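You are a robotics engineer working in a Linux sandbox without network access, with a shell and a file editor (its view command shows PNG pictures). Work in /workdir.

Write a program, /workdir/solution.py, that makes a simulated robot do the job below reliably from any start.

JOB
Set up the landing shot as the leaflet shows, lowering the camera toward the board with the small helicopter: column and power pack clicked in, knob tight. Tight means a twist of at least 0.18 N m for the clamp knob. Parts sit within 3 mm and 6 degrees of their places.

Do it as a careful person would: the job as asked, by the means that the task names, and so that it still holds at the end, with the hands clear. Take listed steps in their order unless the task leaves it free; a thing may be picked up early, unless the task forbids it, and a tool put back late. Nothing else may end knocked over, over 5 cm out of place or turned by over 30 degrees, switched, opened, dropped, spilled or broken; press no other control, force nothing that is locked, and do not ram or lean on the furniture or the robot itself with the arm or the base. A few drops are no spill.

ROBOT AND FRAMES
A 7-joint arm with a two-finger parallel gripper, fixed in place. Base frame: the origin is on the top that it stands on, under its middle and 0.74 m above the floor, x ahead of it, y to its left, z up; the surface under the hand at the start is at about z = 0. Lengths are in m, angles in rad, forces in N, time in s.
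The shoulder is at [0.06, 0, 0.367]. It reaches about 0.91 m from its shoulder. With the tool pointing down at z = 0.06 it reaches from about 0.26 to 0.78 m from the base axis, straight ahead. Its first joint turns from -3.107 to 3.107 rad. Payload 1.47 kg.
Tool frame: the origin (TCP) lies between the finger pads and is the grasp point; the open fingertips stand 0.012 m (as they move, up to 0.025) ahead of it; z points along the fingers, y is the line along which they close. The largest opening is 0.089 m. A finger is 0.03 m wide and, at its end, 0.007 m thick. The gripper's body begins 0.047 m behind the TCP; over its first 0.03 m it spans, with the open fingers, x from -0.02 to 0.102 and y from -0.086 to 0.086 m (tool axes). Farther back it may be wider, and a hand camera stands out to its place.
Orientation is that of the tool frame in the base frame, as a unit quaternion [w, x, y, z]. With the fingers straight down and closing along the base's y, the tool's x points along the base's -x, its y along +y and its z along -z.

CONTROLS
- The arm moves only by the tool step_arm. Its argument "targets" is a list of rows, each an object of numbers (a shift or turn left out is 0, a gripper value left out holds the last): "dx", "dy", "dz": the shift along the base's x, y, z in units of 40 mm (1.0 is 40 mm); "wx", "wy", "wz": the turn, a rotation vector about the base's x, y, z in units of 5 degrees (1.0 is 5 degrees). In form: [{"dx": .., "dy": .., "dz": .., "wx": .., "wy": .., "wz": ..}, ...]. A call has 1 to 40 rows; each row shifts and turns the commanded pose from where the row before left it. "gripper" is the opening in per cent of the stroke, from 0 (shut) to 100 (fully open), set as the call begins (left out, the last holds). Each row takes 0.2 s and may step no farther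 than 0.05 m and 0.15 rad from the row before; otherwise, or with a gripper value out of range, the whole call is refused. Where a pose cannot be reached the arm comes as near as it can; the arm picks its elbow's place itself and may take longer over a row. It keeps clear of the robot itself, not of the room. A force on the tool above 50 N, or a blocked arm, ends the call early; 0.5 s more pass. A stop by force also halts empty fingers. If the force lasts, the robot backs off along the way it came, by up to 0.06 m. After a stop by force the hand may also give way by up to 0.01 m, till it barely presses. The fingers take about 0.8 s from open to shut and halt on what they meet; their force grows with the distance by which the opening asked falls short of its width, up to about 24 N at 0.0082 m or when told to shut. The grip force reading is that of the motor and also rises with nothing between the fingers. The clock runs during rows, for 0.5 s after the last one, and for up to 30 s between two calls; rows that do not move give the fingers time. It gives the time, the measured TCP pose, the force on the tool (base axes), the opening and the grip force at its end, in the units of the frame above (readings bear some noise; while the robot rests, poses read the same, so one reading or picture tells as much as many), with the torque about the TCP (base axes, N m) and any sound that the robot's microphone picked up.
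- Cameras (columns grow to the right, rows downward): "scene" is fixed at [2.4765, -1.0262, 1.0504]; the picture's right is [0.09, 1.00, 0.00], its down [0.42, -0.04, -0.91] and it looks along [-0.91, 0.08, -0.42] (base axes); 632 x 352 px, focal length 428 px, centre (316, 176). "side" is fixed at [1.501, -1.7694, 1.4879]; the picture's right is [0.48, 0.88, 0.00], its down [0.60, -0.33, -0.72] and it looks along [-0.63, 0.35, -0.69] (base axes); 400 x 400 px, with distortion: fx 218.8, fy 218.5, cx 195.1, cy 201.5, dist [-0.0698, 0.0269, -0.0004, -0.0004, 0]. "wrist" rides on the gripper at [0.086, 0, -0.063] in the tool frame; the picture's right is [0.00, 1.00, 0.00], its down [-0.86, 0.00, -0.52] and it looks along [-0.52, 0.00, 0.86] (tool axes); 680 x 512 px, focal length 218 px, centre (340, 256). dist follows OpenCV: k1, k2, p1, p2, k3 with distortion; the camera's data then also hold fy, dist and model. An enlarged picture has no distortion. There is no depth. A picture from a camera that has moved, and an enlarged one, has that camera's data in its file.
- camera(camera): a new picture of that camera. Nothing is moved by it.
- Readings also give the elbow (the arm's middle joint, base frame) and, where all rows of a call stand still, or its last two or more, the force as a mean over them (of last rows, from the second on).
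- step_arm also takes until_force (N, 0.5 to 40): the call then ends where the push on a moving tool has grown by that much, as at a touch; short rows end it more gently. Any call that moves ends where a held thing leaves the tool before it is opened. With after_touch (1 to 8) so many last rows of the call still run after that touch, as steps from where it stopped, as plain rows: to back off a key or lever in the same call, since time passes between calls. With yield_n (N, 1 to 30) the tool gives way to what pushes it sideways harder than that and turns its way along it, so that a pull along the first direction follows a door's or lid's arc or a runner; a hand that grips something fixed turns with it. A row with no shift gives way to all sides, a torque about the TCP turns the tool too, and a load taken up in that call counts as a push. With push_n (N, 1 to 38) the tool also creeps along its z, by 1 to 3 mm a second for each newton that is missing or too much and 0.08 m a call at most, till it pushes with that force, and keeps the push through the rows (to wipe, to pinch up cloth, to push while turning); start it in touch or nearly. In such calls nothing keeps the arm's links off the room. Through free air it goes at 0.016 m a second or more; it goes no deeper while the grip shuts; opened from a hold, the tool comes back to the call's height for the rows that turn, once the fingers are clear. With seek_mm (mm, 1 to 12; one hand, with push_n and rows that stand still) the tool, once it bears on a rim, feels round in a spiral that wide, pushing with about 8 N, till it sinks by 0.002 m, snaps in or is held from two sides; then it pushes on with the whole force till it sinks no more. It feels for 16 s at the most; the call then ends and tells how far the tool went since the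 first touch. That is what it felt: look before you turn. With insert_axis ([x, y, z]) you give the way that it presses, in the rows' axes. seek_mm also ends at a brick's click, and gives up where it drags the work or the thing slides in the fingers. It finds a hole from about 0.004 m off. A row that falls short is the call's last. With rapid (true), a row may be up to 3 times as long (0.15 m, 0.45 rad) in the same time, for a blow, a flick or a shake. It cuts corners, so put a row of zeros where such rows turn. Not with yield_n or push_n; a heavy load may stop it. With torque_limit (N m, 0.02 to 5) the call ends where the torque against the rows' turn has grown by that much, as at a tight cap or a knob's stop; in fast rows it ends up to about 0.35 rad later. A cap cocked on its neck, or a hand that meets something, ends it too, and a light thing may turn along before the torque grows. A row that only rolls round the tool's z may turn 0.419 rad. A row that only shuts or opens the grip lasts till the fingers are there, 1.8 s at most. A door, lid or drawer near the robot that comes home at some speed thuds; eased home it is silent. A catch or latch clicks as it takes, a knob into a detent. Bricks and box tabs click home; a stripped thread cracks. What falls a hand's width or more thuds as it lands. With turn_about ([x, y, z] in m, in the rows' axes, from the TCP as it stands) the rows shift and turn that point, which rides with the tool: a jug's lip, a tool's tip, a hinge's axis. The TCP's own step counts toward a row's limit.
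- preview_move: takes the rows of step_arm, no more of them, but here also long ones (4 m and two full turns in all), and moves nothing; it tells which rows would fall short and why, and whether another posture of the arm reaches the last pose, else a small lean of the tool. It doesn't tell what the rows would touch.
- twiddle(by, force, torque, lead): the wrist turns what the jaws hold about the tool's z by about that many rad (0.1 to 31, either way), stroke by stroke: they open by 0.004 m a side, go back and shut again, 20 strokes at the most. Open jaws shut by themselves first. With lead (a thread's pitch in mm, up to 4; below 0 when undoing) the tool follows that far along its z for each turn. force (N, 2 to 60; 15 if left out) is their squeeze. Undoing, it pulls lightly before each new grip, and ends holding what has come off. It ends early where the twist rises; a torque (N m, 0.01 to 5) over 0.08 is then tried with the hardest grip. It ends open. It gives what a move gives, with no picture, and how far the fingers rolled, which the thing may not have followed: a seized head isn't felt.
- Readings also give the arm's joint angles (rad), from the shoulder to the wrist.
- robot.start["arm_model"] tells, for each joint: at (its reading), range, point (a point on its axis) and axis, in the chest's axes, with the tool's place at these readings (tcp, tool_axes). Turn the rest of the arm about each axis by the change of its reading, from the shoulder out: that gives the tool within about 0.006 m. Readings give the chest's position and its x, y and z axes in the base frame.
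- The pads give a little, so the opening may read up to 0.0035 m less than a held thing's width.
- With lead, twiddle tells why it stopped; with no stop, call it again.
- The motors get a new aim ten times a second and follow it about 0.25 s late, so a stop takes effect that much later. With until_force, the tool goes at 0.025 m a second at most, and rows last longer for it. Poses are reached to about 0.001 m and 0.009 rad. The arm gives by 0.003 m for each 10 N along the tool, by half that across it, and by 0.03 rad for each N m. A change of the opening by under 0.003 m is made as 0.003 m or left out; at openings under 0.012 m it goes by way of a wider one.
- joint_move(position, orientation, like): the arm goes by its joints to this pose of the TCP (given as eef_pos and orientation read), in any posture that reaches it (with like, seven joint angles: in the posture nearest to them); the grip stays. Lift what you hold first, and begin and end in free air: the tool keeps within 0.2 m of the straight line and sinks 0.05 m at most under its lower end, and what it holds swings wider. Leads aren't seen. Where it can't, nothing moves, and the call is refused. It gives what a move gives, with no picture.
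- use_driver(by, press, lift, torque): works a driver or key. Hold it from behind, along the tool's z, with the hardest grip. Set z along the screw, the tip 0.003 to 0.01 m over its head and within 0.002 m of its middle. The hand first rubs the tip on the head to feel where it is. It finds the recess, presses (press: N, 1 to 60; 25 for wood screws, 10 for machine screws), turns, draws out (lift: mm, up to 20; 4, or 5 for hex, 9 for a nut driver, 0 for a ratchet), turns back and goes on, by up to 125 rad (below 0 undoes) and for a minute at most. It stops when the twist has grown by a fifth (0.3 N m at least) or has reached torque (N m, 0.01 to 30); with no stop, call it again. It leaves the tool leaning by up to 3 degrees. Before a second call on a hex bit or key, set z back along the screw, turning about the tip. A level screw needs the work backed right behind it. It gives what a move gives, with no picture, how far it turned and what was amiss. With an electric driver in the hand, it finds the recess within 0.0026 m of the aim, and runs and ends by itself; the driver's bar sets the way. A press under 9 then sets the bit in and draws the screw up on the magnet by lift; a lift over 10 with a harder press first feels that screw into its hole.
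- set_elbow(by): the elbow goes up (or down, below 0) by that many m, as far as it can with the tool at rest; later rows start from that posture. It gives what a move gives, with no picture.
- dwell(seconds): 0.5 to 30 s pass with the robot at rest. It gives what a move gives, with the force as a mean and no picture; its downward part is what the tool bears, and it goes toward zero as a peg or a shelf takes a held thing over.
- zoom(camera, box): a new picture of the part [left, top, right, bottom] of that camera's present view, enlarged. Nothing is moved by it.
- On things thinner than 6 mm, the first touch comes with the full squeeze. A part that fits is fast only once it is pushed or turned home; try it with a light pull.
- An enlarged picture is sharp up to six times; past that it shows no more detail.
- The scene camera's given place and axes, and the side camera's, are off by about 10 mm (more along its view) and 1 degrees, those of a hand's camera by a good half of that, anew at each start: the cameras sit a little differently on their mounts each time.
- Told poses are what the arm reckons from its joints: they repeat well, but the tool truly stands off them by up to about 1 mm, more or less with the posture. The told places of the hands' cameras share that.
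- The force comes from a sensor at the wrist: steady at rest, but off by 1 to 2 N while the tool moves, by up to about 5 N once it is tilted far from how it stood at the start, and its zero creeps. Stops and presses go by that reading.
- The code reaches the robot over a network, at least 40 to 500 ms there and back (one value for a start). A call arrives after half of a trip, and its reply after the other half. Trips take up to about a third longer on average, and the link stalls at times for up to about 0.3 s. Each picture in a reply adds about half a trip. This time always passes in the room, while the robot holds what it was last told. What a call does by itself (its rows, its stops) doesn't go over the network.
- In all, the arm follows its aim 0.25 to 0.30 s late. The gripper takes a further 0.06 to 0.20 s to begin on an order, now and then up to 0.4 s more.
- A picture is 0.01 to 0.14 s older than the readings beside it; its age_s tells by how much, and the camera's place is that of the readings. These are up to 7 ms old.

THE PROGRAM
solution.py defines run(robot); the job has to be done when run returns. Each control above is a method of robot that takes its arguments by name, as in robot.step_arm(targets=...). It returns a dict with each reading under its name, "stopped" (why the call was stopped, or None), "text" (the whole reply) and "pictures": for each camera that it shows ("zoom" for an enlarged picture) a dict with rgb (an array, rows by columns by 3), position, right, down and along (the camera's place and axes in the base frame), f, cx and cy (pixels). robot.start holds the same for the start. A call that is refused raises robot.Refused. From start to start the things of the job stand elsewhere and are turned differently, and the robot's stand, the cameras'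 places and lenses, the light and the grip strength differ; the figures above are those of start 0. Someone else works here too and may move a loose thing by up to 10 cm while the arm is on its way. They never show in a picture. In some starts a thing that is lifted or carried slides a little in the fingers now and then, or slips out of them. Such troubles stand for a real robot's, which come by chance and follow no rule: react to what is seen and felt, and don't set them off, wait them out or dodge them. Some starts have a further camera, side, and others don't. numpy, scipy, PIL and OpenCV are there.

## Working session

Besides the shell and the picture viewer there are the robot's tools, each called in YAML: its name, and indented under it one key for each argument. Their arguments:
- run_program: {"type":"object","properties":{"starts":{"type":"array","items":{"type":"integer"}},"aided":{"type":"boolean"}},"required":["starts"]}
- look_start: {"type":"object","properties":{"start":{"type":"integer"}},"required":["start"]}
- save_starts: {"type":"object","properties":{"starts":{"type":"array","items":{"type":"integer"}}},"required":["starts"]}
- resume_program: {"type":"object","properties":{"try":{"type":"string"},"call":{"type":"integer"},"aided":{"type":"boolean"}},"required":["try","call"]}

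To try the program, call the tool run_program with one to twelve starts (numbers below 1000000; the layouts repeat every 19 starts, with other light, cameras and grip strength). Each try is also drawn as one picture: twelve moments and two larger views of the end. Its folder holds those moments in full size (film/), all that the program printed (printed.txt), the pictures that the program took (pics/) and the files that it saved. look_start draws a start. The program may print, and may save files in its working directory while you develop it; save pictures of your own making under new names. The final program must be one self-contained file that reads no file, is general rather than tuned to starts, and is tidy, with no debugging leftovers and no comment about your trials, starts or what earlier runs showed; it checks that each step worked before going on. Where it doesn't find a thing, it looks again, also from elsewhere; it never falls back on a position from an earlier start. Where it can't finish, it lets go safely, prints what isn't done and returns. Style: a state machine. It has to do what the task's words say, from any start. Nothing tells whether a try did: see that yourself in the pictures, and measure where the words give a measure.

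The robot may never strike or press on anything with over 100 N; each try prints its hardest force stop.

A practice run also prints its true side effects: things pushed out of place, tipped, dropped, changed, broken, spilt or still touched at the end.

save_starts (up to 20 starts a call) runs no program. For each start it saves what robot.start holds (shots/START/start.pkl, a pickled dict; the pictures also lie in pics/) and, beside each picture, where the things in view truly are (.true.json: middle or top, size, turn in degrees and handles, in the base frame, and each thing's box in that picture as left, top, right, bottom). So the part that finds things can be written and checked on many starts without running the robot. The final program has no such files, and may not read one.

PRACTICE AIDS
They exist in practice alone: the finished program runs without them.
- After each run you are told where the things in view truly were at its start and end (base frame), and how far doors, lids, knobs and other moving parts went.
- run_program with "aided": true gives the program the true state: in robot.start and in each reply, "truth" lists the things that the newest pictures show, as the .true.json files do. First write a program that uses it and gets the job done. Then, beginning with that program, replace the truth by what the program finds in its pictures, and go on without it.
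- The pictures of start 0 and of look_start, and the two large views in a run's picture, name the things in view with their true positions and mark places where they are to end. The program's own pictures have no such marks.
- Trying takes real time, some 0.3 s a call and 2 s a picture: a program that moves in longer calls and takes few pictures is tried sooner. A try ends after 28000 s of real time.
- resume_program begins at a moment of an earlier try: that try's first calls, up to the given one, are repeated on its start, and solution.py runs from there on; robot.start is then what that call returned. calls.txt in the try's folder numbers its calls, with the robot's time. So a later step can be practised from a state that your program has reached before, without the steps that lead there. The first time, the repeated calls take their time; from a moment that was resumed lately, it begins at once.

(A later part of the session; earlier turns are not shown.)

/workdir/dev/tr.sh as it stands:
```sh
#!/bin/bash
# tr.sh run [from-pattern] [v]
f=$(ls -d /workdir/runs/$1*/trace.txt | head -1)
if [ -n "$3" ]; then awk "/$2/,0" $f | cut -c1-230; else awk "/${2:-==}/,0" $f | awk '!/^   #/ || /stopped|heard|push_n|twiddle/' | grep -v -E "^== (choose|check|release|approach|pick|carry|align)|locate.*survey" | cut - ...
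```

```bash
cd /workdir && dev/tr.sh 022 | grep -v "seat v.*inspect"
```

```text
== tighten_knob t 0 call 203 cpu 4
  seat v001_check_knob sup 0.72 change [-0.8  1.3  0.1] -0.0
  seat v002_check_knob sup 0.82 change [ 0.4  1.6 -0.1] 0.1
  seat v003_check_knob sup 0.61 change [-0.5  0.3  0.2] 0.0
  seat v004_check_knob sup 0.77 change [ 0.2  0.5 -0.1] -0.1
  placed bracket 0.73 off [ 0.8 -0.   0.2] [-0.4 -0.6 -0.5] err [-0.1 -1.2 -0.1] -0.5 tilt 0
  placed knob 0.86 off [-0.5 -0.6  0.3] [-0.5 -1.1 -0. ] err [-0.3 -0.8 -0.2] -93.5 tilt 0
  locate v006_approach_lamp lamp 0.8 err [-0.8  0.4  0.7] 56.7
  locate v007_pick_lamp lamp 0.81 err [-0.5  0.4  1. ] 49.2
  held v008_carry_lamp sup 0.68 0.68 2 change [-0.6  0.4  0.1] [-0.2  0.3 -0. ] err [-0.2 -0.2  1.5] 48.2
  held v009_align_lamp sup 0.63 0.63 2 change [-0.  0. -0.] [ 0.  0. -0.] err [-0.2  0.4  0.9] 48.5
  seat v009_align_lamp sup 0.76 change [-0.5  0.7  0.6] 0.5
  held v010_align_lamp sup 0.65 0.65 2 change [0. 0. 0.] [-0. -0.  0.] err [0.1 0.  1.3] 48.4
  seat v010_align_lamp sup 0.7 change [-0.5  0.7  0.5] 0.3
== seat_lamp t 509.9 call 230 cpu 10
   #231 step_arm 18 [  0.   0. -36.] {'until_force': 5} -> [369.3 324.8 204.2] F [0.5 0.1 0.2] T [  0.  40. -10.] w 50.7 stopped in row 17: touch
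  left 1.3
  seat v011_check_lamp sup 0.74 change [-0.1  0.5 -0.1] -0.3
  seat v012_check_lamp sup 0.79 change [-0.3  0.9  0.7] 0.4
  placed lamp 0.66 off [-0.  -0.4  0.4] [ 0.4 -0.6 -0. ] err [ 0.5 -1.  -0.3] 93.5 tilt 0
  locate v014_approach_camera camera 0.66 err [-0.9  0.3 -0.1] -0.0
  locate v015_pick_camera camera 0.65 err [-1.2  0.1  0. ] -180.0
  held v016_carry_camera sup 0.74 0.75 2 change [ 0.8 -0.4  0.5] [-0.8  1.  -0.1] err [-0.4 -0.1  1.2] -0.1
  held v017_align_camera sup 0.75 0.75 2 change [-0.1  0.2 -0. ] [0.1 0.1 0.1] err [0.5 0.3 1.1] 0.8
  seat v017_align_camera sup 0.73 change [0.  1.1 0.9] 0.0
  held v018_align_camera sup 0.73 0.74 2 change [ 0.1 -0.1  0. ] [-0.1 -0.  -0. ] err [0.5 0.3 0.8] -0.1
  seat v018_align_camera sup 0.66 change [0.  1.2 0.9] 0.0
== seat_camera t 543.5 call 255 cpu 13
   #256 step_arm 24 [  0.    0.  -46.1] {'until_force': 5} -> [370.3 324.  224.7] F [0.6 0.5 1.2] T [-140.   70.    0.] w 44.0 stopped in row 24: touch
  left 2.1
  seat v019_check_camera sup 0.77 change [0.7 2.1 0. ] -0.0
  seat v020_check_camera sup 0.83 change [1.1 1.9 0.2] -0.0
  placed camera 0.66 off [-0.2  1.   1.8] [ 0.8 -0.1 -0.5] err [-0.5 -0.4 -0. ] -179.9 tilt 0
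  locate v022_approach_camera camera 0.67 err [0.3 0.6 0.1] -180.0
  locate v023_pick_camera camera 0.66 err [0.3 0.7 0.1] -179.9
  held v024_carry_camera sup 0.68 0.68 2 change [-0.4  0.1  0.7] [-0.2  0.1 -0. ] err [0.4 0.1 1.1] -179.9
  held v025_align_camera sup 0.62 0.62 2 change [ 0.  -0.3 -0. ] [-0.2 -0.   0.1] err [-0.4  0.1  1. ] -179.3
  seat v025_align_camera sup 0.75 change [0.4 1.6 0.7] 0.0
  held v026_align_camera sup 0.63 0.63 2 change [0.  0.3 0. ] [ 0.2 -0.   0. ] err [-0.2  0.1  0.8] -179.3
  seat v026_align_camera sup 0.73 change [0.5 1.5 0.4] -0.0
== seat_camera t 578.2 call 280 cpu 15
   #281 step_arm 24 [  0.    0.  -46.1] {'until_force': 5} -> [370.5 325.4 220.6] F [0.5 0.4 0.1] T [10. 20.  0.] w 44.0 stopped in row 22: touch
  left 2.4
  seat v027_check_camera sup 0.8 change [0.7 1.  0.3] -0.0
  seat v028_check_camera sup 0.85 change [0.3 0.5 0.1] -0.0
  placed camera 0.67 off [ 0.6 -0.7  1.7] [-0.4 -0.5 -0.1] err [-0.  -1.2 -0.1] 179.5 tilt 0
  locate v030_approach_camera camera 0.75 err [-0.1  0.5  0.2] -0.2
  locate v031_pick_camera camera 0.74 err [0.2 0.3 0. ] -0.2
  held v032_carry_camera sup 0.68 0.69 2 change [-1.1  0.3  0.7] [0.2 1.5 0.1] err [-0.6  0.6  1.2] -0.1
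  held v033_align_camera sup 0.68 0.69 2 change [-0.1  0.1 -0. ] [ 0.1  0.  -0. ] err [0.3 0.4 0.9] 0.4
  seat v033_align_camera sup 0.7 change [0.1 1.7 0.6] -0.0
  held v034_align_camera sup 0.69 0.69 2 change [0.  0.1 0. ] [ 0.1 -0.  -0. ] err [0.  0.3 1.2] 0.3
  seat v034_align_camera sup 0.69 change [0.3 1.6 0.5] -0.0
== seat_camera t 612.6 call 305 cpu 19
   #306 step_arm 23 [  0.    0.  -45.9] {'until_force': 5} -> [369.  326.1 220.1] F [ 0.4  0.3 -0.1] T [-40.  50.   0.] w 44.0 stopped in row 21: touch
  left 2.4
  seat v035_check_camera sup 0.79 change [ 0.6  2.7 -0. ] 0.0
  seat v036_check_camera sup 0.83 change [1.2 2.4 0.1] -0.0
  placed camera 0.67 off [-0.6  0.8  1.8] [ 0.8 -0.  -0.3] err [-1.  -1.6  0. ] -179.7 tilt 0
  locate v038_approach_camera camera 0.66 err [-0.2 -0.2  0.1] -179.7
  locate v039_pick_camera camera 0.65 err [-0.1  0.   0.3] -179.7
  held v040_carry_camera sup 0.68 0.68 2 change [-0.2  0.1  0.5] [-0.2 -0.   0. ] err [-0.1  0.4  0.9] -179.7
  held v041_align_camera sup 0.64 0.64 2 change [-0.1 -0.4 -0. ] [-0.2  0.1 -0. ] err [-0.1  0.1  1.7] -179.7
  seat v041_align_camera sup 0.76 change [0.4 1.7 0.8] 0.0
  held v042_align_camera sup 0.63 0.63 2 change [0.  0.3 0. ] [ 0.2 -0.   0. ] err [0.3 0.8 1.2] -179.7
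  seat v042_align_camera sup 0.75 change [0.5 1.7 0.5] 0.0
== seat_camera t 646.2 call 330 cpu 22
   #331 step_arm 23 [  0.   0. -46.] {'until_force': 5} -> [370.1 326.1 220.7] F [ 0.  -0.2 -0.2] T [  0.   0. -10.] w 44.0 stopped in row 21: touch
  left 2.2
  seat v043_check_camera sup 0.79 change [0.5 1.6 0.3] -0.0
  seat v044_check_camera sup 0.83 change [0.4 0.8 0.3] -0.0
  placed camera 0.67 off [ 0.5 -0.4  1.6] [-0.5 -0.5 -0.4] err [-0.2 -2.  -0.2] -179.9 tilt 0
  locate v046_approach_power-pack power pack 1.18 err [0.2 0.5 1. ] 
  locate v047_pick_power-pack power pack 1.26 err [1.1 0.2 1.1] 
  held v048_carry_power-pack sup 0.87 0.92 2 change [ 1.5  0.9 -0.6] [ 0.2 -0.3  0.1] err [1.1 1.3 0.2] 
  held v049_align_power-pack sup 0.95 0.96 2 change [ 0.  -0.2  0.2] [-0.1  0.  -0. ] err [ 0.8 -0.9 -1. ] -179.9
  seat v049_align_power-pack sup 0.61 change [ 1.1 -0.3 -0.2] -0.0
  held v050_align_power-pack sup 0.96 0.98 2 change [ 0. -0.  0.] [ 0. -0. -0.] err [ 0.4 -1.3 -0.9] -180.0
  seat v050_align_power-pack sup 0.55 change [ 0.2 -0.4 -0. ] 0.0
== seat_power-pack t 687.6 call 358 cpu 24
   #359 step_arm 11 [  0.   0. -21.] {'until_force': 5} -> [369.8 306.9 257.1] F [-1.2 -0.9  3.7] T [-400.  -10. -270.] w 30.0 stopped in row 9: touch
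  left 4.4
   #360 step_arm 3 [0 0 0] {'push_n': 8, 'seek_mm': 3, 'insert_axis': [0, 0, -1]} -> [370.3 304.9 254.2] F [-1.2 -0.7 10.2] T [-200.  -50. -270.] w 30.0 the tool went since the first touch: [0.0007, -
== press_power-pack t 711.0 call 362 cpu 24
   #369 step_arm 9 [  0.   0. -17.] {'until_force': 4} -> [369.9 324.  279. ] F [0.  0.3 0.4] T [-30.  60.   0.] w 0.0 stopped in row 6: touch
  left 5.2
   #370 step_arm 8 [0 0 0] {'push_n': 8} -> [370.  326.3 276.9] F [-1.4  1.7  6.2] T [30. 80.  0.] w 0.0 
   #371 step_arm 8 [0 0 0] {'push_n': 11} -> [370.6 327.  276.6] F [-2.2  1.4 10.3] T [  0. 120. -20.] w 0.0 
   #372 step_arm 8 [0 0 0] {'push_n': 14} -> [370.5 326.8 272.4] F [-2.   1.4 11.9] T [-30.  70. -10.] w 0.0 heard: snap
  seat v051_check_power-pack sup 0.7 change [ 1.4 -0.6 -0.7] 2.2
  seat v052_check_power-pack sup 0.7 change [ 0.1  0.8 -0. ] 2.6
  placed power pack 0.91 off [ 0.4  0.3 -0. ] [-0.1 -0.1  2.5] err [-0.1  0.6  1.3] -179.4 tilt 0
== inspect_ t 740.4 call 377 cpu 25
  placed black boulder 0.8 off [ 0.5 -0.5  1.2] [-0.2 -0.7 -2.6] err [-0.9  0.1  1.9] 0.6 tilt 0
  placed white boulder 0.93 off [ 0.8 -2.5  0. ] [0.1 0.4 0.3] err [-0.6  0.   0.4] -0.6 tilt 0
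  placed helicopter 0.67 off [ 0.1 -0.1  0.2] [ 0. -0. -0.] err [-0.2  0.2 -0.1] -179.9 tilt 0
  placed column 0.82 off [-0.1 -0.1  1.1] [-0.   0.2 -0.1] err [-0.1  0.6  1.1] 0.1 tilt 0
  placed bracket 0.73 off [-0.3 -1.1 -1. ] [-0.2  0.8 89.9] err [-0.1 -1.3  0.8] -0.0 tilt 0
  placed knob 0.81 off [ 0.1 -0.5 -0.5] [-0.7  0.1 -0. ] err [ 0.  -0.7 -0.4] -93.0 tilt 0
  placed lamp 0.69 off [ 1.6 -0.2 -0.9] [ 0.5 -2.5  0. ] err [ 0.6  0.1 -0.6] 90.0 tilt 0
  placed camera 0.66 off [-1.2 -0.6  1.1] [ 0.1 -0.9  1.7] err [-0.5 -0.5 -0.9] -179.3 tilt 0
  placed power pack 0.92 off [0.8 0.9 0.2] [-0.1  0.1 -0.2] err [-0.1  0.4  0.8] -179.5 tilt 0
```

```bash
cd /workdir && wc -l src/*.py dev/*.py && cat src/00_head.py src/10_shapes.py src/20_parts.py
```

```text
    82 src/00_head.py
   159 src/10_shapes.py
   150 src/20_parts.py
   177 src/30_vision.py
   143 src/40_detect.py
   308 src/50_motion.py
   162 src/55_grasp.py
   170 src/60_pilot.py
    98 src/70_spotter.py
   334 src/90_job.py
    41 dev/base.py
    49 dev/carve.py
    41 dev/devfit.py
    48 dev/devutil.py
    24 dev/e1.py
    30 dev/e2.py
    77 dev/e3.py
    20 dev/f1.py
    15 dev/f2.py
    14 dev/f3.py
    67 dev/f4.py
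    26 dev/f5.py
    17 dev/keep.py
    58 dev/kin.py
    18 dev/layouts.py
     8 dev/ld.py
    19 dev/leafcheck.py
    45 dev/lib.py
   119 dev/log.py
    11 dev/mont.py
     8 dev/pm.py
     3 dev/sub.py
    16 dev/t1.py
    16 dev/t2.py
    23 dev/t3.py
    22 dev/t4.py
    22 dev/t5.py
   182 dev/vis.py
  2822 total
"""Build the landing shot rig with the hand camera and the wrist force sensor.

The board calibrates the camera. Each part is found by fitting its model to the pictures, picked
with a grasp that is clear both where it lies and where it goes (or turned on the table first),
measured in the hand, seated by feel and checked. The states are the methods of Job.
"""
import collections
import copy
import itertools

import cv2
import numpy as np
from scipy.optimize import least_squares
from scipy.spatial import ConvexHull
from scipy.spatial.transform import Rotation as Rot

UP = np.array([0., 0., 1.])


class Trouble(Exception):
    """A step did not go as planned."""


class Refusal(Trouble):
    """The robot would not take a call, and has not moved."""


# ------------------------------------------------------------------ frames
def frame(R=None, p=(0, 0, 0)):
    T = np.eye(4)
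    T[:3, 3] = p
    if R is not None:
        T[:3, :3] = R
    return T


def turn(*w):
    return Rot.from_rotvec(w).as_matrix()


def shift(x, y, z):
    return frame(None, (x, y, z))


def flat(x, y, yaw, z=0.):
    return frame(turn(0, 0, yaw), (x, y, z))


def twist(x):
    return frame(turn(*x[3:6]), x[:3])


def inv(T):
    return frame(T[:3, :3].T, -T[:3, :3].T @ T[:3, 3])


def apply(T, points):
    """Points carried by one pose, or by each of a stack of poses."""
    points = np.asarray(points)
    moved = points @ np.swapaxes(T[..., :3, :3], -1, -2)
    return moved + (T[..., None, :3, 3] if points.ndim > 1 else T[..., :3, 3])


def rotation_between(A, B):
    return Rot.from_matrix(B[:3, :3] @ A[:3, :3].T).as_rotvec()


def yaw_of(T):
    return np.arctan2(T[1, 0] - T[0, 1], T[0, 0] + T[1, 1])


def levelled(T):
    return flat(*T[:2, 3], yaw_of(T), T[2, 3])


def norm(v, axis=-1):
    return np.linalg.norm(v, axis=axis)


def unit(v):
    return v / (norm(v)[..., None] + 1e-15)


# ------------------------------------------------------------------ meshes
def square(sx, sy, z, x=0., y=0.):
    return np.array([[x + a * sx / 2, y + b * sy / 2, z] for a, b in ((1, 1), (-1, 1), (-1, -1), (1, -1))])


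def rounded_square(side, r, z):
    a = np.arange(4) * np.pi / 6
    corner = np.column_stack([side / 2 - r + r * np.cos(a), side / 2 - r + r * np.sin(a), np.full(4, z)])
    return np.vstack([corner @ turn(0, 0, k * np.pi / 2).T for k in range(4)])


def circle(r, z, x=0., y=0., n=32):
    a = np.arange(n) * 2 * np.pi / n
    return np.column_stack([x + r * np.cos(a), y + r * np.sin(a), np.full(n, z)])


def loft(rings, hollow=False):
    """A solid through rings that rise along its outside; hollow joins the last ring to the first."""
    n, m = len(rings[0]), len(rings)
    faces = []
    for k in range(m if hollow else m - 1):
        a, b = k * n, (k + 1) % m * n
        faces += [[a + i, a + (i + 1) % n, b + (i + 1) % n, b + i] for i in range(n)]
    if not hollow:
        faces += [list(range(n))[::-1], list(range((m - 1) * n, m * n))]
    return np.vstack(rings), faces


def block(sx, sy, z0, z1, x=0., y=0.):
    return loft([square(sx, sy, z0, x, y), square(sx, sy, z1, x, y)])


def post(r, z0, z1, x=0., y=0., n=32):
    return loft([circle(r, z0, x, y, n), circle(r, z1, x, y, n)])


def tube(profile, x=0., y=0.):
    return loft([circle(r, z, x, y) for r, z in profile], hollow=True)


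def rod(a, b, r):
    a, b = np.array(a), np.array(b)
    ring = circle(r, 0, n=8) @ Rot.align_vectors([b - a], [UP])[0].as_matrix().T
    return loft([a + ring, b + ring])


def lump(points):
    points = np.reshape(points, (-1, 3))
    hull = ConvexHull(points)
    faces = [list(f if np.cross(*(points[f[1:]] - points[f[0]])) @ n[:3] > 0 else f[::-1])
             for f, n in zip(hull.simplices, hull.equations)]
    return points, faces


def turned(solid, *w, to=(0, 0, 0)):
    return apply(frame(turn(*w), to), solid[0]), solid[1]


class Shape:
    """A mesh, given in mm, with sample points along the edges that can show in a picture."""

    def __init__(self, *solids, spacing=2., crease=0.6):
        self.pieces, triangles, edges, first = [], [], {}, 0
        for v, faces in solids:
            for face in faces:
                c = v[face] - v[face].mean(0)
                normal = unit(np.cross(c, np.roll(c, -1, 0)).sum(0))
                f = [first + i for i in face]
                triangles += [[f[0], f[i], f[i + 1]] for i in range(1, len(f) - 1)]
                for a, b in zip(f, f[1:] + f[:1]):
                    edges.setdefault((min(a, b), max(a, b)), []).append(normal)
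            self.pieces.append(slice(first, first + len(v)))
            first += len(v)
        self.v, self.triangles = np.vstack([v for v, _ in solids]) / 1000, np.array(triangles)
        rows = []
        for (a, b), normals in edges.items():
            if normals[0] @ normals[-1] < 0.99999:
                along = self.v[b] - self.v[a]
                n = max(1, round(1000 * norm(along) / spacing))
                rows += [[self.v[a] + (i + 0.5) / n * along, unit(along), normals[0], normals[-1]] for i in range(n)]
        self.points, self.along, self.n1, self.n2 = np.array(rows).transpose(1, 0, 2)
        self.sharp = (self.n1 * self.n2).sum(1) < np.cos(crease)
        self.middle = (self.v.min(0) + self.v.max(0)) / 2
        self.radius = norm(self.v - self.middle).max()


def box(sx, sy, z0, z1, x=0., y=0., rounded=False):
    """A box, given in mm, for keeping clear: its pose, its half sizes and whether it is a cylinder."""
    return shift(x / 1000, y / 1000, (z0 + z1) / 2000), np.array([sx, sy, z1 - z0]) / 2000, rounded


def drum(r, z0, z1, x=0., y=0.):
    return box(2 * r, 2 * r, z0, z1, x, y, rounded=True)


# ------------------------------------------------------- the fixed scenery
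GROUND, FLOOR, SOCKET_TOP = 18., 19.5, 59.
SOCKET, LANDING_RING, BLACK_CRATER, WHITE_CRATER = (0, 75), (0, -30), (-87, -45), (87, 10)
CRATER = [(40.1, FLOOR), (34.6, 24.3), (32, 24.3), (28, FLOOR)]
BOARD_SOLIDS = [
    loft([square(280, 230, 0), square(280, 230, 23.9), square(260, 210, 23.9), square(260, 210, FLOOR)]),
    loft([square(s, s, z, *SOCKET) for s, z in
          ((48.2, FLOOR), (48.2, SOCKET_TOP), (41.2, SOCKET_TOP), (36.5, SOCKET_TOP - 2.3), (36.5, FLOOR))], True),
    tube([(44.2, FLOOR), (44.2, 25.1), (41.5, 25.1), (38.6, FLOOR)], *LANDING_RING),
    tube(CRATER, *BLACK_CRATER), tube(CRATER, *WHITE_CRATER),
    block(22, 24, 0, 3, -151), block(22, 24, 0, 3, 151)]
BOARD, BOARD_CLOSE = Shape(*BOARD_SOLIDS, spacing=6.), Shape(*BOARD_SOLIDS, spacing=2.)
BOARD_BOXES = [box(280, 230, 0, 24.5), box(326, 24, 0, 7), box(48.2, 48.2, 0, SOCKET_TOP, *SOCKET)]

LEAFLET = Shape(turned(block(420, 1, 0, 297), -0.524, 0, 0, to=(0, -95, 7)), spacing=8.)
LEAFLET_BOXES = [(frame(turn(-0.524, 0, 0), (0, -0.004, 0.124)), np.array([0.214, 0.024, 0.155]), False),
                 box(430, 100, 0, 150, 0, 55)]
LEAFLET_USUALLY = shift(0, 0.248, 0)
WALL_BOXES = [box(4000, 1000, 0, 2000, 0, 860)]

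STAND = Shape(block(288, 360, 68, 100, -8, 42), post(68, 100, 450, 60, 0, 12), post(115, 0, 68, 0, 0, 12), spacing=50.)
STAND_BOXES = [box(288, 360, 66, 101, -8, 42), drum(115, 0, 70), drum(66, 100, 290, 60, 0),
               drum(110, 290, 430, 60, 0), drum(55, 100, 1300, -120, 175)]


# ---------------------------------------------------------------- the hand
STROKE = 0.0888
PAD_SPHERES = 64
CAMERA_IN_TOOL = frame(np.column_stack([(0, 1, 0), unit(np.array([-0.856, 0, -0.517])),
                                        unit(np.array([-0.517, 0, 0.856]))]), (0.086, 0, -0.063))


def fingertip(width):
    """How far the fingertips stand ahead of the TCP at this opening."""
    return np.sqrt(0.055 ** 2 - (width / 2 - 0.009) ** 2) - 0.0297


def hand_spheres(width):
    """The hand as rows of x, y, z and radius in the tool frame, those of the pads first."""
    half, tip = width / 2, fingertip(width)
    finger = [(x, half + y, tip - z, 0.001) for x in (-0.014, -0.007, 0, 0.007, 0.014) for y in (0.001, 0.006)
              for z in (0.001, 0.007, 0.014, 0.024, 0.035) if z < 0.002 or abs(x) > 0.01]
    finger += [(x, half + 0.009, tip - z, 0.006) for x in (-0.005, 0.005) for z in (0.014, 0.024, 0.034)]
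    finger += [(0, half + y, tip - z, 0.013) for y, z in ((0.010, 0.044), (0.022, 0.056), (0.031, 0.068))]
    finger += [(0, half / 2 + 0.038, -0.075, 0.013)]
    body = [(x, y, -0.055, 0.009) for x in (-0.015, 0, 0.015) for y in (-0.043, -0.028, -0.014, 0, 0.014, 0.028, 0.043)]
    body += [(0, y, z, r) for y in (-0.022, 0.022) for z, r in ((-0.085, 0.036), (-0.12, 0.043))]
    body += [(0, 0, -0.16, 0.058), (0, 0, -0.2, 0.052), (0, 0, -0.24, 0.052),
             (0.083, 0, -0.068, 0.029), (0.055, 0, -0.088, 0.016), (-0.05, 0, -0.093, 0.030)]
    return np.vstack([np.repeat(finger, 2, axis=0) * np.tile([[1, 1, 1, 1], [1, -1, 1, 1]], (len(finger), 1)), body])


def hand_shape(width):
    """What of the hand can hide things from its camera."""
    half, tip = 500 * width, 1000 * fingertip(width)
    solids = [block(48, 104, -150, -44)]
    for side in (-1, 1):
        solids += [block(33, 9, tip - 38, tip + 1, 0, side * (half + 3.5)),
                   block(24, 10, tip - 38, tip - 6, 0, side * (half + 11)),
                   lump([(x, side * y, z) for x in (-14, 14) for y, z in
                         ((half, tip - 36), (half + 18, tip - 34), (half + 44, tip - 66), (45, -90), (12, -72))])]
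    return Shape(*solids, spacing=100.)



# --------------------------------------------------------------- the parts
ROUND = 24


class Grip:
    """Two opposite faces for the pads, given in mm: the closing axis, their distance and points between them."""

    def __init__(self, axis, width, points, share=0.3):
        self.axis, self.width, self.share = np.array(axis, float), width / 1000, share
        self.points = np.array(points) / 1000


def patch(xs, ys, zs):
    """A grid of points over these three spans."""
    return list(itertools.product(*(np.linspace(a, b, 1 + int((b - a) / 2.5)) for a, b in (xs, ys, zs))))


class Part:
    """A part's model and what the leaflet asks of it.

    Its frame is at the middle of its foot. It sits at the offset seat from the part that bears it (or
    from the board), goes in by depth, looks the same in folds turns about its z and has its weight (N)
    at balance. Lengths are given in mm.
    """

    def __init__(self, name, shape, boxes, grips, colour, seat, depth, folds, weight, balance, bearer=None, blur=0.2):
        self.name, self.shape, self.boxes, self.grips, self.colour = name, shape, boxes, grips, colour
        self.seat, self.depth, self.bearer = shift(*np.array(seat) / 1000), depth / 1000, bearer
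        self.folds, self.weight, self.balance = folds, weight, np.array(balance) / 1000
        self.twins = np.array([flat(0, 0, 2 * np.pi * k / folds) for k in range(folds)])
        cells = np.unique(np.round(shape.points / 0.008), axis=0, return_index=True)[1]
        self.spheres = np.column_stack([shape.points[cells], np.full(len(cells), 0.002)])
        self.stances, self.blur = self.find_stances(), blur / 1000

    def find_stances(self):
        """The poses in which it can rest on a table, over its balance point: upright, then the steadiest."""
        v, found = self.shape.v - self.balance, []
        for normal in np.unique(np.round(ConvexHull(v).equations[:, :3], 4), axis=0):
            R = Rot.align_vectors([-UP], [normal])[0].as_matrix()
            points = v @ R.T
            foot = ConvexHull(points[points[:, 2] < points[:, 2].min() + 0.0004, :2], qhull_options='QJ')
            margin = -foot.equations[:, 2].max()
            if margin > 0.001:
                found.append((margin + (normal[2] < -0.999), normal, frame(R, (0, 0, -points[:, 2].min()))))
        kept = []
        for _, normal, stance in sorted(found, key=lambda entry: -entry[0]):
            if all((self.twins[:, :3, :3] @ normal @ other[2, :3]).min() > -0.96 for other in kept):
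                kept.append(stance @ shift(*-self.balance))
        return kept

    def turned_like(self, T, like):
        """Of the poses that look the same as T, the one nearest to like."""
        yaw, step = yaw_of(inv(T) @ like), 2 * np.pi / self.folds
        return T @ flat(0, 0, yaw if self.folds == ROUND else step * round(yaw / step))


def boulder(name, corners, colour, crater):
    """A boulder is gripped wherever its outermost points face each other."""
    v, grips = np.array(corners, float), []
    for yaw, rise in itertools.product(np.arange(18) * np.pi / 18, (0, 0.6, -0.6, 1.2, -1.2)):
        axis = turn(0, 0, yaw) @ turn(0, rise, 0)[:, 0]
        along = v @ axis
        ends = np.array([v[along < along.min() + 0.8].mean(0), v[along > along.max() - 0.8].mean(0)])
        if unit(ends[1] - ends[0]) @ axis > 0.96:
            middle = (along.min() + along.max()) / 2
            grips.append(Grip(axis, np.ptp(along), ends + np.outer(middle - ends @ axis, axis), 0.95))
    boxes = [box(*np.ptp(v[:, :2], axis=0), 0, v[:, 2].max())]
    return Part(name, Shape(lump(v), crease=3), boxes, grips, colour, (*crater, GROUND), 7, 1, 0.8, (0, 0, 13), blur=0.35)


def helicopter_shape():
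    solids = [block(27.4, 27.4, 15, 40), post(4.8, 40, 65, n=12), block(29.5, 29.5, 65, 69.5)]
    for a, b in itertools.product((-1, 1), repeat=2):
        solids += [post(3.4, 0, 4, 24.1 * a, 24.1 * b, 12), rod((24.1 * a, 24.1 * b, 4), (17 * a, 17 * b, 35), 1.5)]
    blade = [(x, side * y, z) for x, y in ((5, 3.5), (20.6, 6.6), (62.7, 2.4)) for side in (-1, 1) for z in (-0.6, 0.6)]
    solids += [turned(lump(blade), 0, 0, yaw + half, to=(0, 0, z))
               for yaw, z in ((0.175, 48.8), (-0.175, 57.7)) for half in (0, np.pi)]
    return Shape(*solids, spacing=3., crease=1.)


def camera_shape():
    profile = [(44 - 6 * (1 - np.sin(a)), 3 * (1 - np.cos(a))) for a in np.arange(4) * np.pi / 6]
    rings = [(side, 33 + z) for side, z in profile] + [(side, 67 - z) for side, z in profile[::-1]]
    rim = [(38, 28, 67), (38, 28, 75), (33.6, 23.6, 75), (30.6, 20.6, 73.5), (30.6, 20.6, 67)]
    return Shape(post(13.8, 0, 33), loft([rounded_square(side, max(side / 2 - 19, 0.2), z) for side, z in rings]),
                 loft([square(*ring) for ring in rim], hollow=True))


X, Y = (1, 0, 0), (0, 1, 0)
BLACK_BOULDER = boulder('black boulder', [
    (18.1, 2.6, 0), (-12.7, 6.4, 0), (-9.3, 12.7, 0), (12.5, 9.6, 0), (2.8, -9.1, 0), (16.3, 6.8, 0),
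    (16.8, -5.4, 2.5), (19.1, -1.8, 2.6), (-14.6, 7.2, 2.6), (6.3, -14.5, 2.7), (17.6, 7.2, 2.8), (1.1, -17.6, 2.9),
    (-5.1, -16, 3), (-10.1, -11.3, 3.2), (-16.5, -6.3, 6), (4, 15, 7.3), (-12.5, 12.5, 7.4), (-4.4, -18.6, 11.3),
    (-13.7, -14.9, 11.7), (-20.1, 2.1, 13.4), (-21, -8.4, 15.8), (7.2, -16.1, 16.7), (-10.5, -17, 17.1),
    (0.9, -18.3, 18), (-19.2, -8.5, 18.3), (20.7, 8.9, 21.1), (-16.8, 5.3, 22.1), (-3.9, 17.1, 22.6), (8, 16.9, 22.9),
    (5.9, -15.8, 23.1), (18.5, 11.7, 23.2), (20.5, 9.4, 25), (17.7, -7, 25.1), (-10.6, 10.9, 25.3),
    (-5.5, 14.5, 25.6), (12.5, -11, 26.3), (8.4, 14.2, 26.9), (16.5, -5.7, 29.1), (4.3, 9.2, 29.9), (10.1, 8.1, 30.5),
    (17.4, -2.4, 30.6), (15.9, -0.1, 31.5)], 'dark', BLACK_CRATER)
WHITE_BOULDER = boulder('white boulder', [
    (-16.9, 8.6, 0), (13.1, -11.6, 0), (7.7, 14.6, 0), (19.5, 0.8, 0), (18.2, -6.5, 0), (-12.1, -11.1, 0),
    (1.9, -14.5, 0), (16.1, 6.7, 0), (-13.4, 10.6, 0), (-18.1, 10.9, 1.7), (9.2, -15.3, 2.4), (-7, -15.4, 3),
    (20.5, -4.1, 3.9), (-14.2, -11.6, 4.2), (21, 1.6, 4.5), (-12.2, -13.8, 5), (17.8, -10, 5.3), (7, 17.6, 5.5),
    (-0.1, -18.6, 9.2), (3.8, -18.6, 9.4), (15.5, 15.6, 10), (-19.9, 14.4, 10.8), (12.9, -15, 11.6),
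    (-16, -8.1, 11.6), (-21.1, 12.5, 12.7), (-17.6, 16.5, 12.8), (-3.6, -15.3, 15.1), (16.3, 14.3, 15.3),
    (-19.5, 15.7, 15.6), (17, -9.6, 17.4), (13.8, 14.6, 18), (-8.9, -6.9, 21.8), (3.3, -13.1, 22.2),
    (-20, 12.6, 22.6), (-19.2, 9.6, 23.6), (13, 11, 23.8), (-16.5, 12, 27.1), (-4.8, 12.1, 27.1), (12.7, -3, 28.3),
    (1, -8.3, 28.5), (6, -5.7, 30.1), (-1.2, -3.3, 30.7)], 'pale', WHITE_CRATER)
HELICOPTER = Part(
    'helicopter', helicopter_shape(),
    [box(55, 55, 0, 14), box(48, 48, 14, 26), box(42, 42, 26, 40), box(127, 27, 47, 59), box(29.5, 29.5, 40, 69.5)],
    [Grip(Y, 29.5, patch((-14, 14), (0, 0), (65, 69)), 0.7), Grip(X, 29.5, patch((0, 0), (-14, 14), (65, 69)), 0.7)],
    'dark', (*LANDING_RING, GROUND), 7, 2, 0.8, (0, 0, 35))
COLUMN = Part(
    'column', Shape(loft([square(33, 33, 0), square(36, 36, 1.5), square(36, 36, 43)]), block(22, 22, 43, 140),
                    block(14, 14, 140, 155), post(3.9, 155, 172, n=16)),
    [box(36, 36, 0, 43), box(22, 22, 43, 140), box(14, 14, 140, 172)],
    [Grip(X, 22, patch((0, 0), (-10, 10), (48, 138)), 0.6), Grip(X, 36, patch((0, 0), (-17, 17), (3, 42)), 0.2)],
    'pale', (*SOCKET, GROUND), 41, 4, 3.2, (0, 0, 57))
BRACKET = Part(
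    'bracket', Shape(loft([square(s, s, z) for s, z in ((28.6, 0), (28.6, 18), (14.6, 18), (14.6, 0))], hollow=True),
                     block(17.7, 65.3, 0, 18, 0, -46.95),
                     tube([(27, 0), (27, 18), (22.5, 18), (20.4, 16), (20.4, 0)], 0, -105)),
    [box(28.6, 28.6, 0, 18), box(17.7, 70, 0, 18, 0, -47), drum(27, 0, 18, 0, -105)],
    [Grip(X, 28.6, patch((0, 0), (-14, 14), (1, 17))), Grip(X, 17.7, patch((0, 0), (-76, -16), (1, 17))),
     *(Grip(turn(0, 0, yaw)[:, 0], 54, patch((0, 0), (-105, -105), (1, 17)), 0.5) for yaw in (-0.65, 0, 0.65))],
    'blue', (0, 0, 140), 32, 1, 0.6, (0, -58, 9), COLUMN)
KNOB = Part(
    'knob', Shape(tube([(16, 0), (16, 18), (4.3, 18), (4.3, 0)])), [drum(16, 0, 18)],
    [Grip(X, 32, patch((0, 0), (0, 0), (1, 17)), 0.5), Grip(UP, 18, patch((-11, 11), (-11, 11), (9, 9)))],
    'red', (0, 0, 18), 14, ROUND, 0.4, (0, 0, 9), BRACKET)
LAMP = Part(
    'lamp', Shape(tube([(19.5, 0), (19.5, 23), (26, 23), (26, 34), (16.45, 34), (14.4, 32.4), (14.4, 0)])),
    [drum(19.5, 0, 23), drum(26, 23, 34)],
    [Grip(X, 52, patch((0, 0), (0, 0), (23.5, 33.5)), 0.4), Grip(X, 39, patch((0, 0), (0, 0), (1, 22)), 0.5)],
    'pale', (0, -105, -5), 23, ROUND, 0.3, (0, 0, 22), BRACKET)
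CAMERA = Part(
    'camera', camera_shape(), [drum(13.8, 0, 33), box(44, 44, 33, 67), box(38, 28, 67, 75)],
    [Grip(X, 44, patch((0, 0), (-19, 19), (36, 64))), Grip(Y, 44, patch((-19, 19), (0, 0), (36, 64)))],
    'dark', (0, 0, 1), 33, 2, 0.9, (0, 0, 42), LAMP)
PACK = Part(
    'power pack', Shape(loft([square(27, 17, 0), square(30, 20, 1.5), square(30, 20, 26)]), spacing=1.2),
    [box(30, 20, 0, 26)],
    [Grip(X, 30, patch((0, 0), (-9, 9), (2, 25))), Grip(Y, 20, patch((-14, 14), (0, 0), (2, 25))),
     Grip(UP, 26, patch((-13, 13), (-8, 8), (13, 13)))],
    'yellow', (0, 0, 67), 8, 2, 0.3, (0, 0, 13), CAMERA)
BOULDERS = [BLACK_BOULDER, WHITE_BOULDER]
SCENERY = [*BOULDERS, HELICOPTER]
PARTS = [*SCENERY, COLUMN, BRACKET, KNOB, LAMP, CAMERA, PACK]
```

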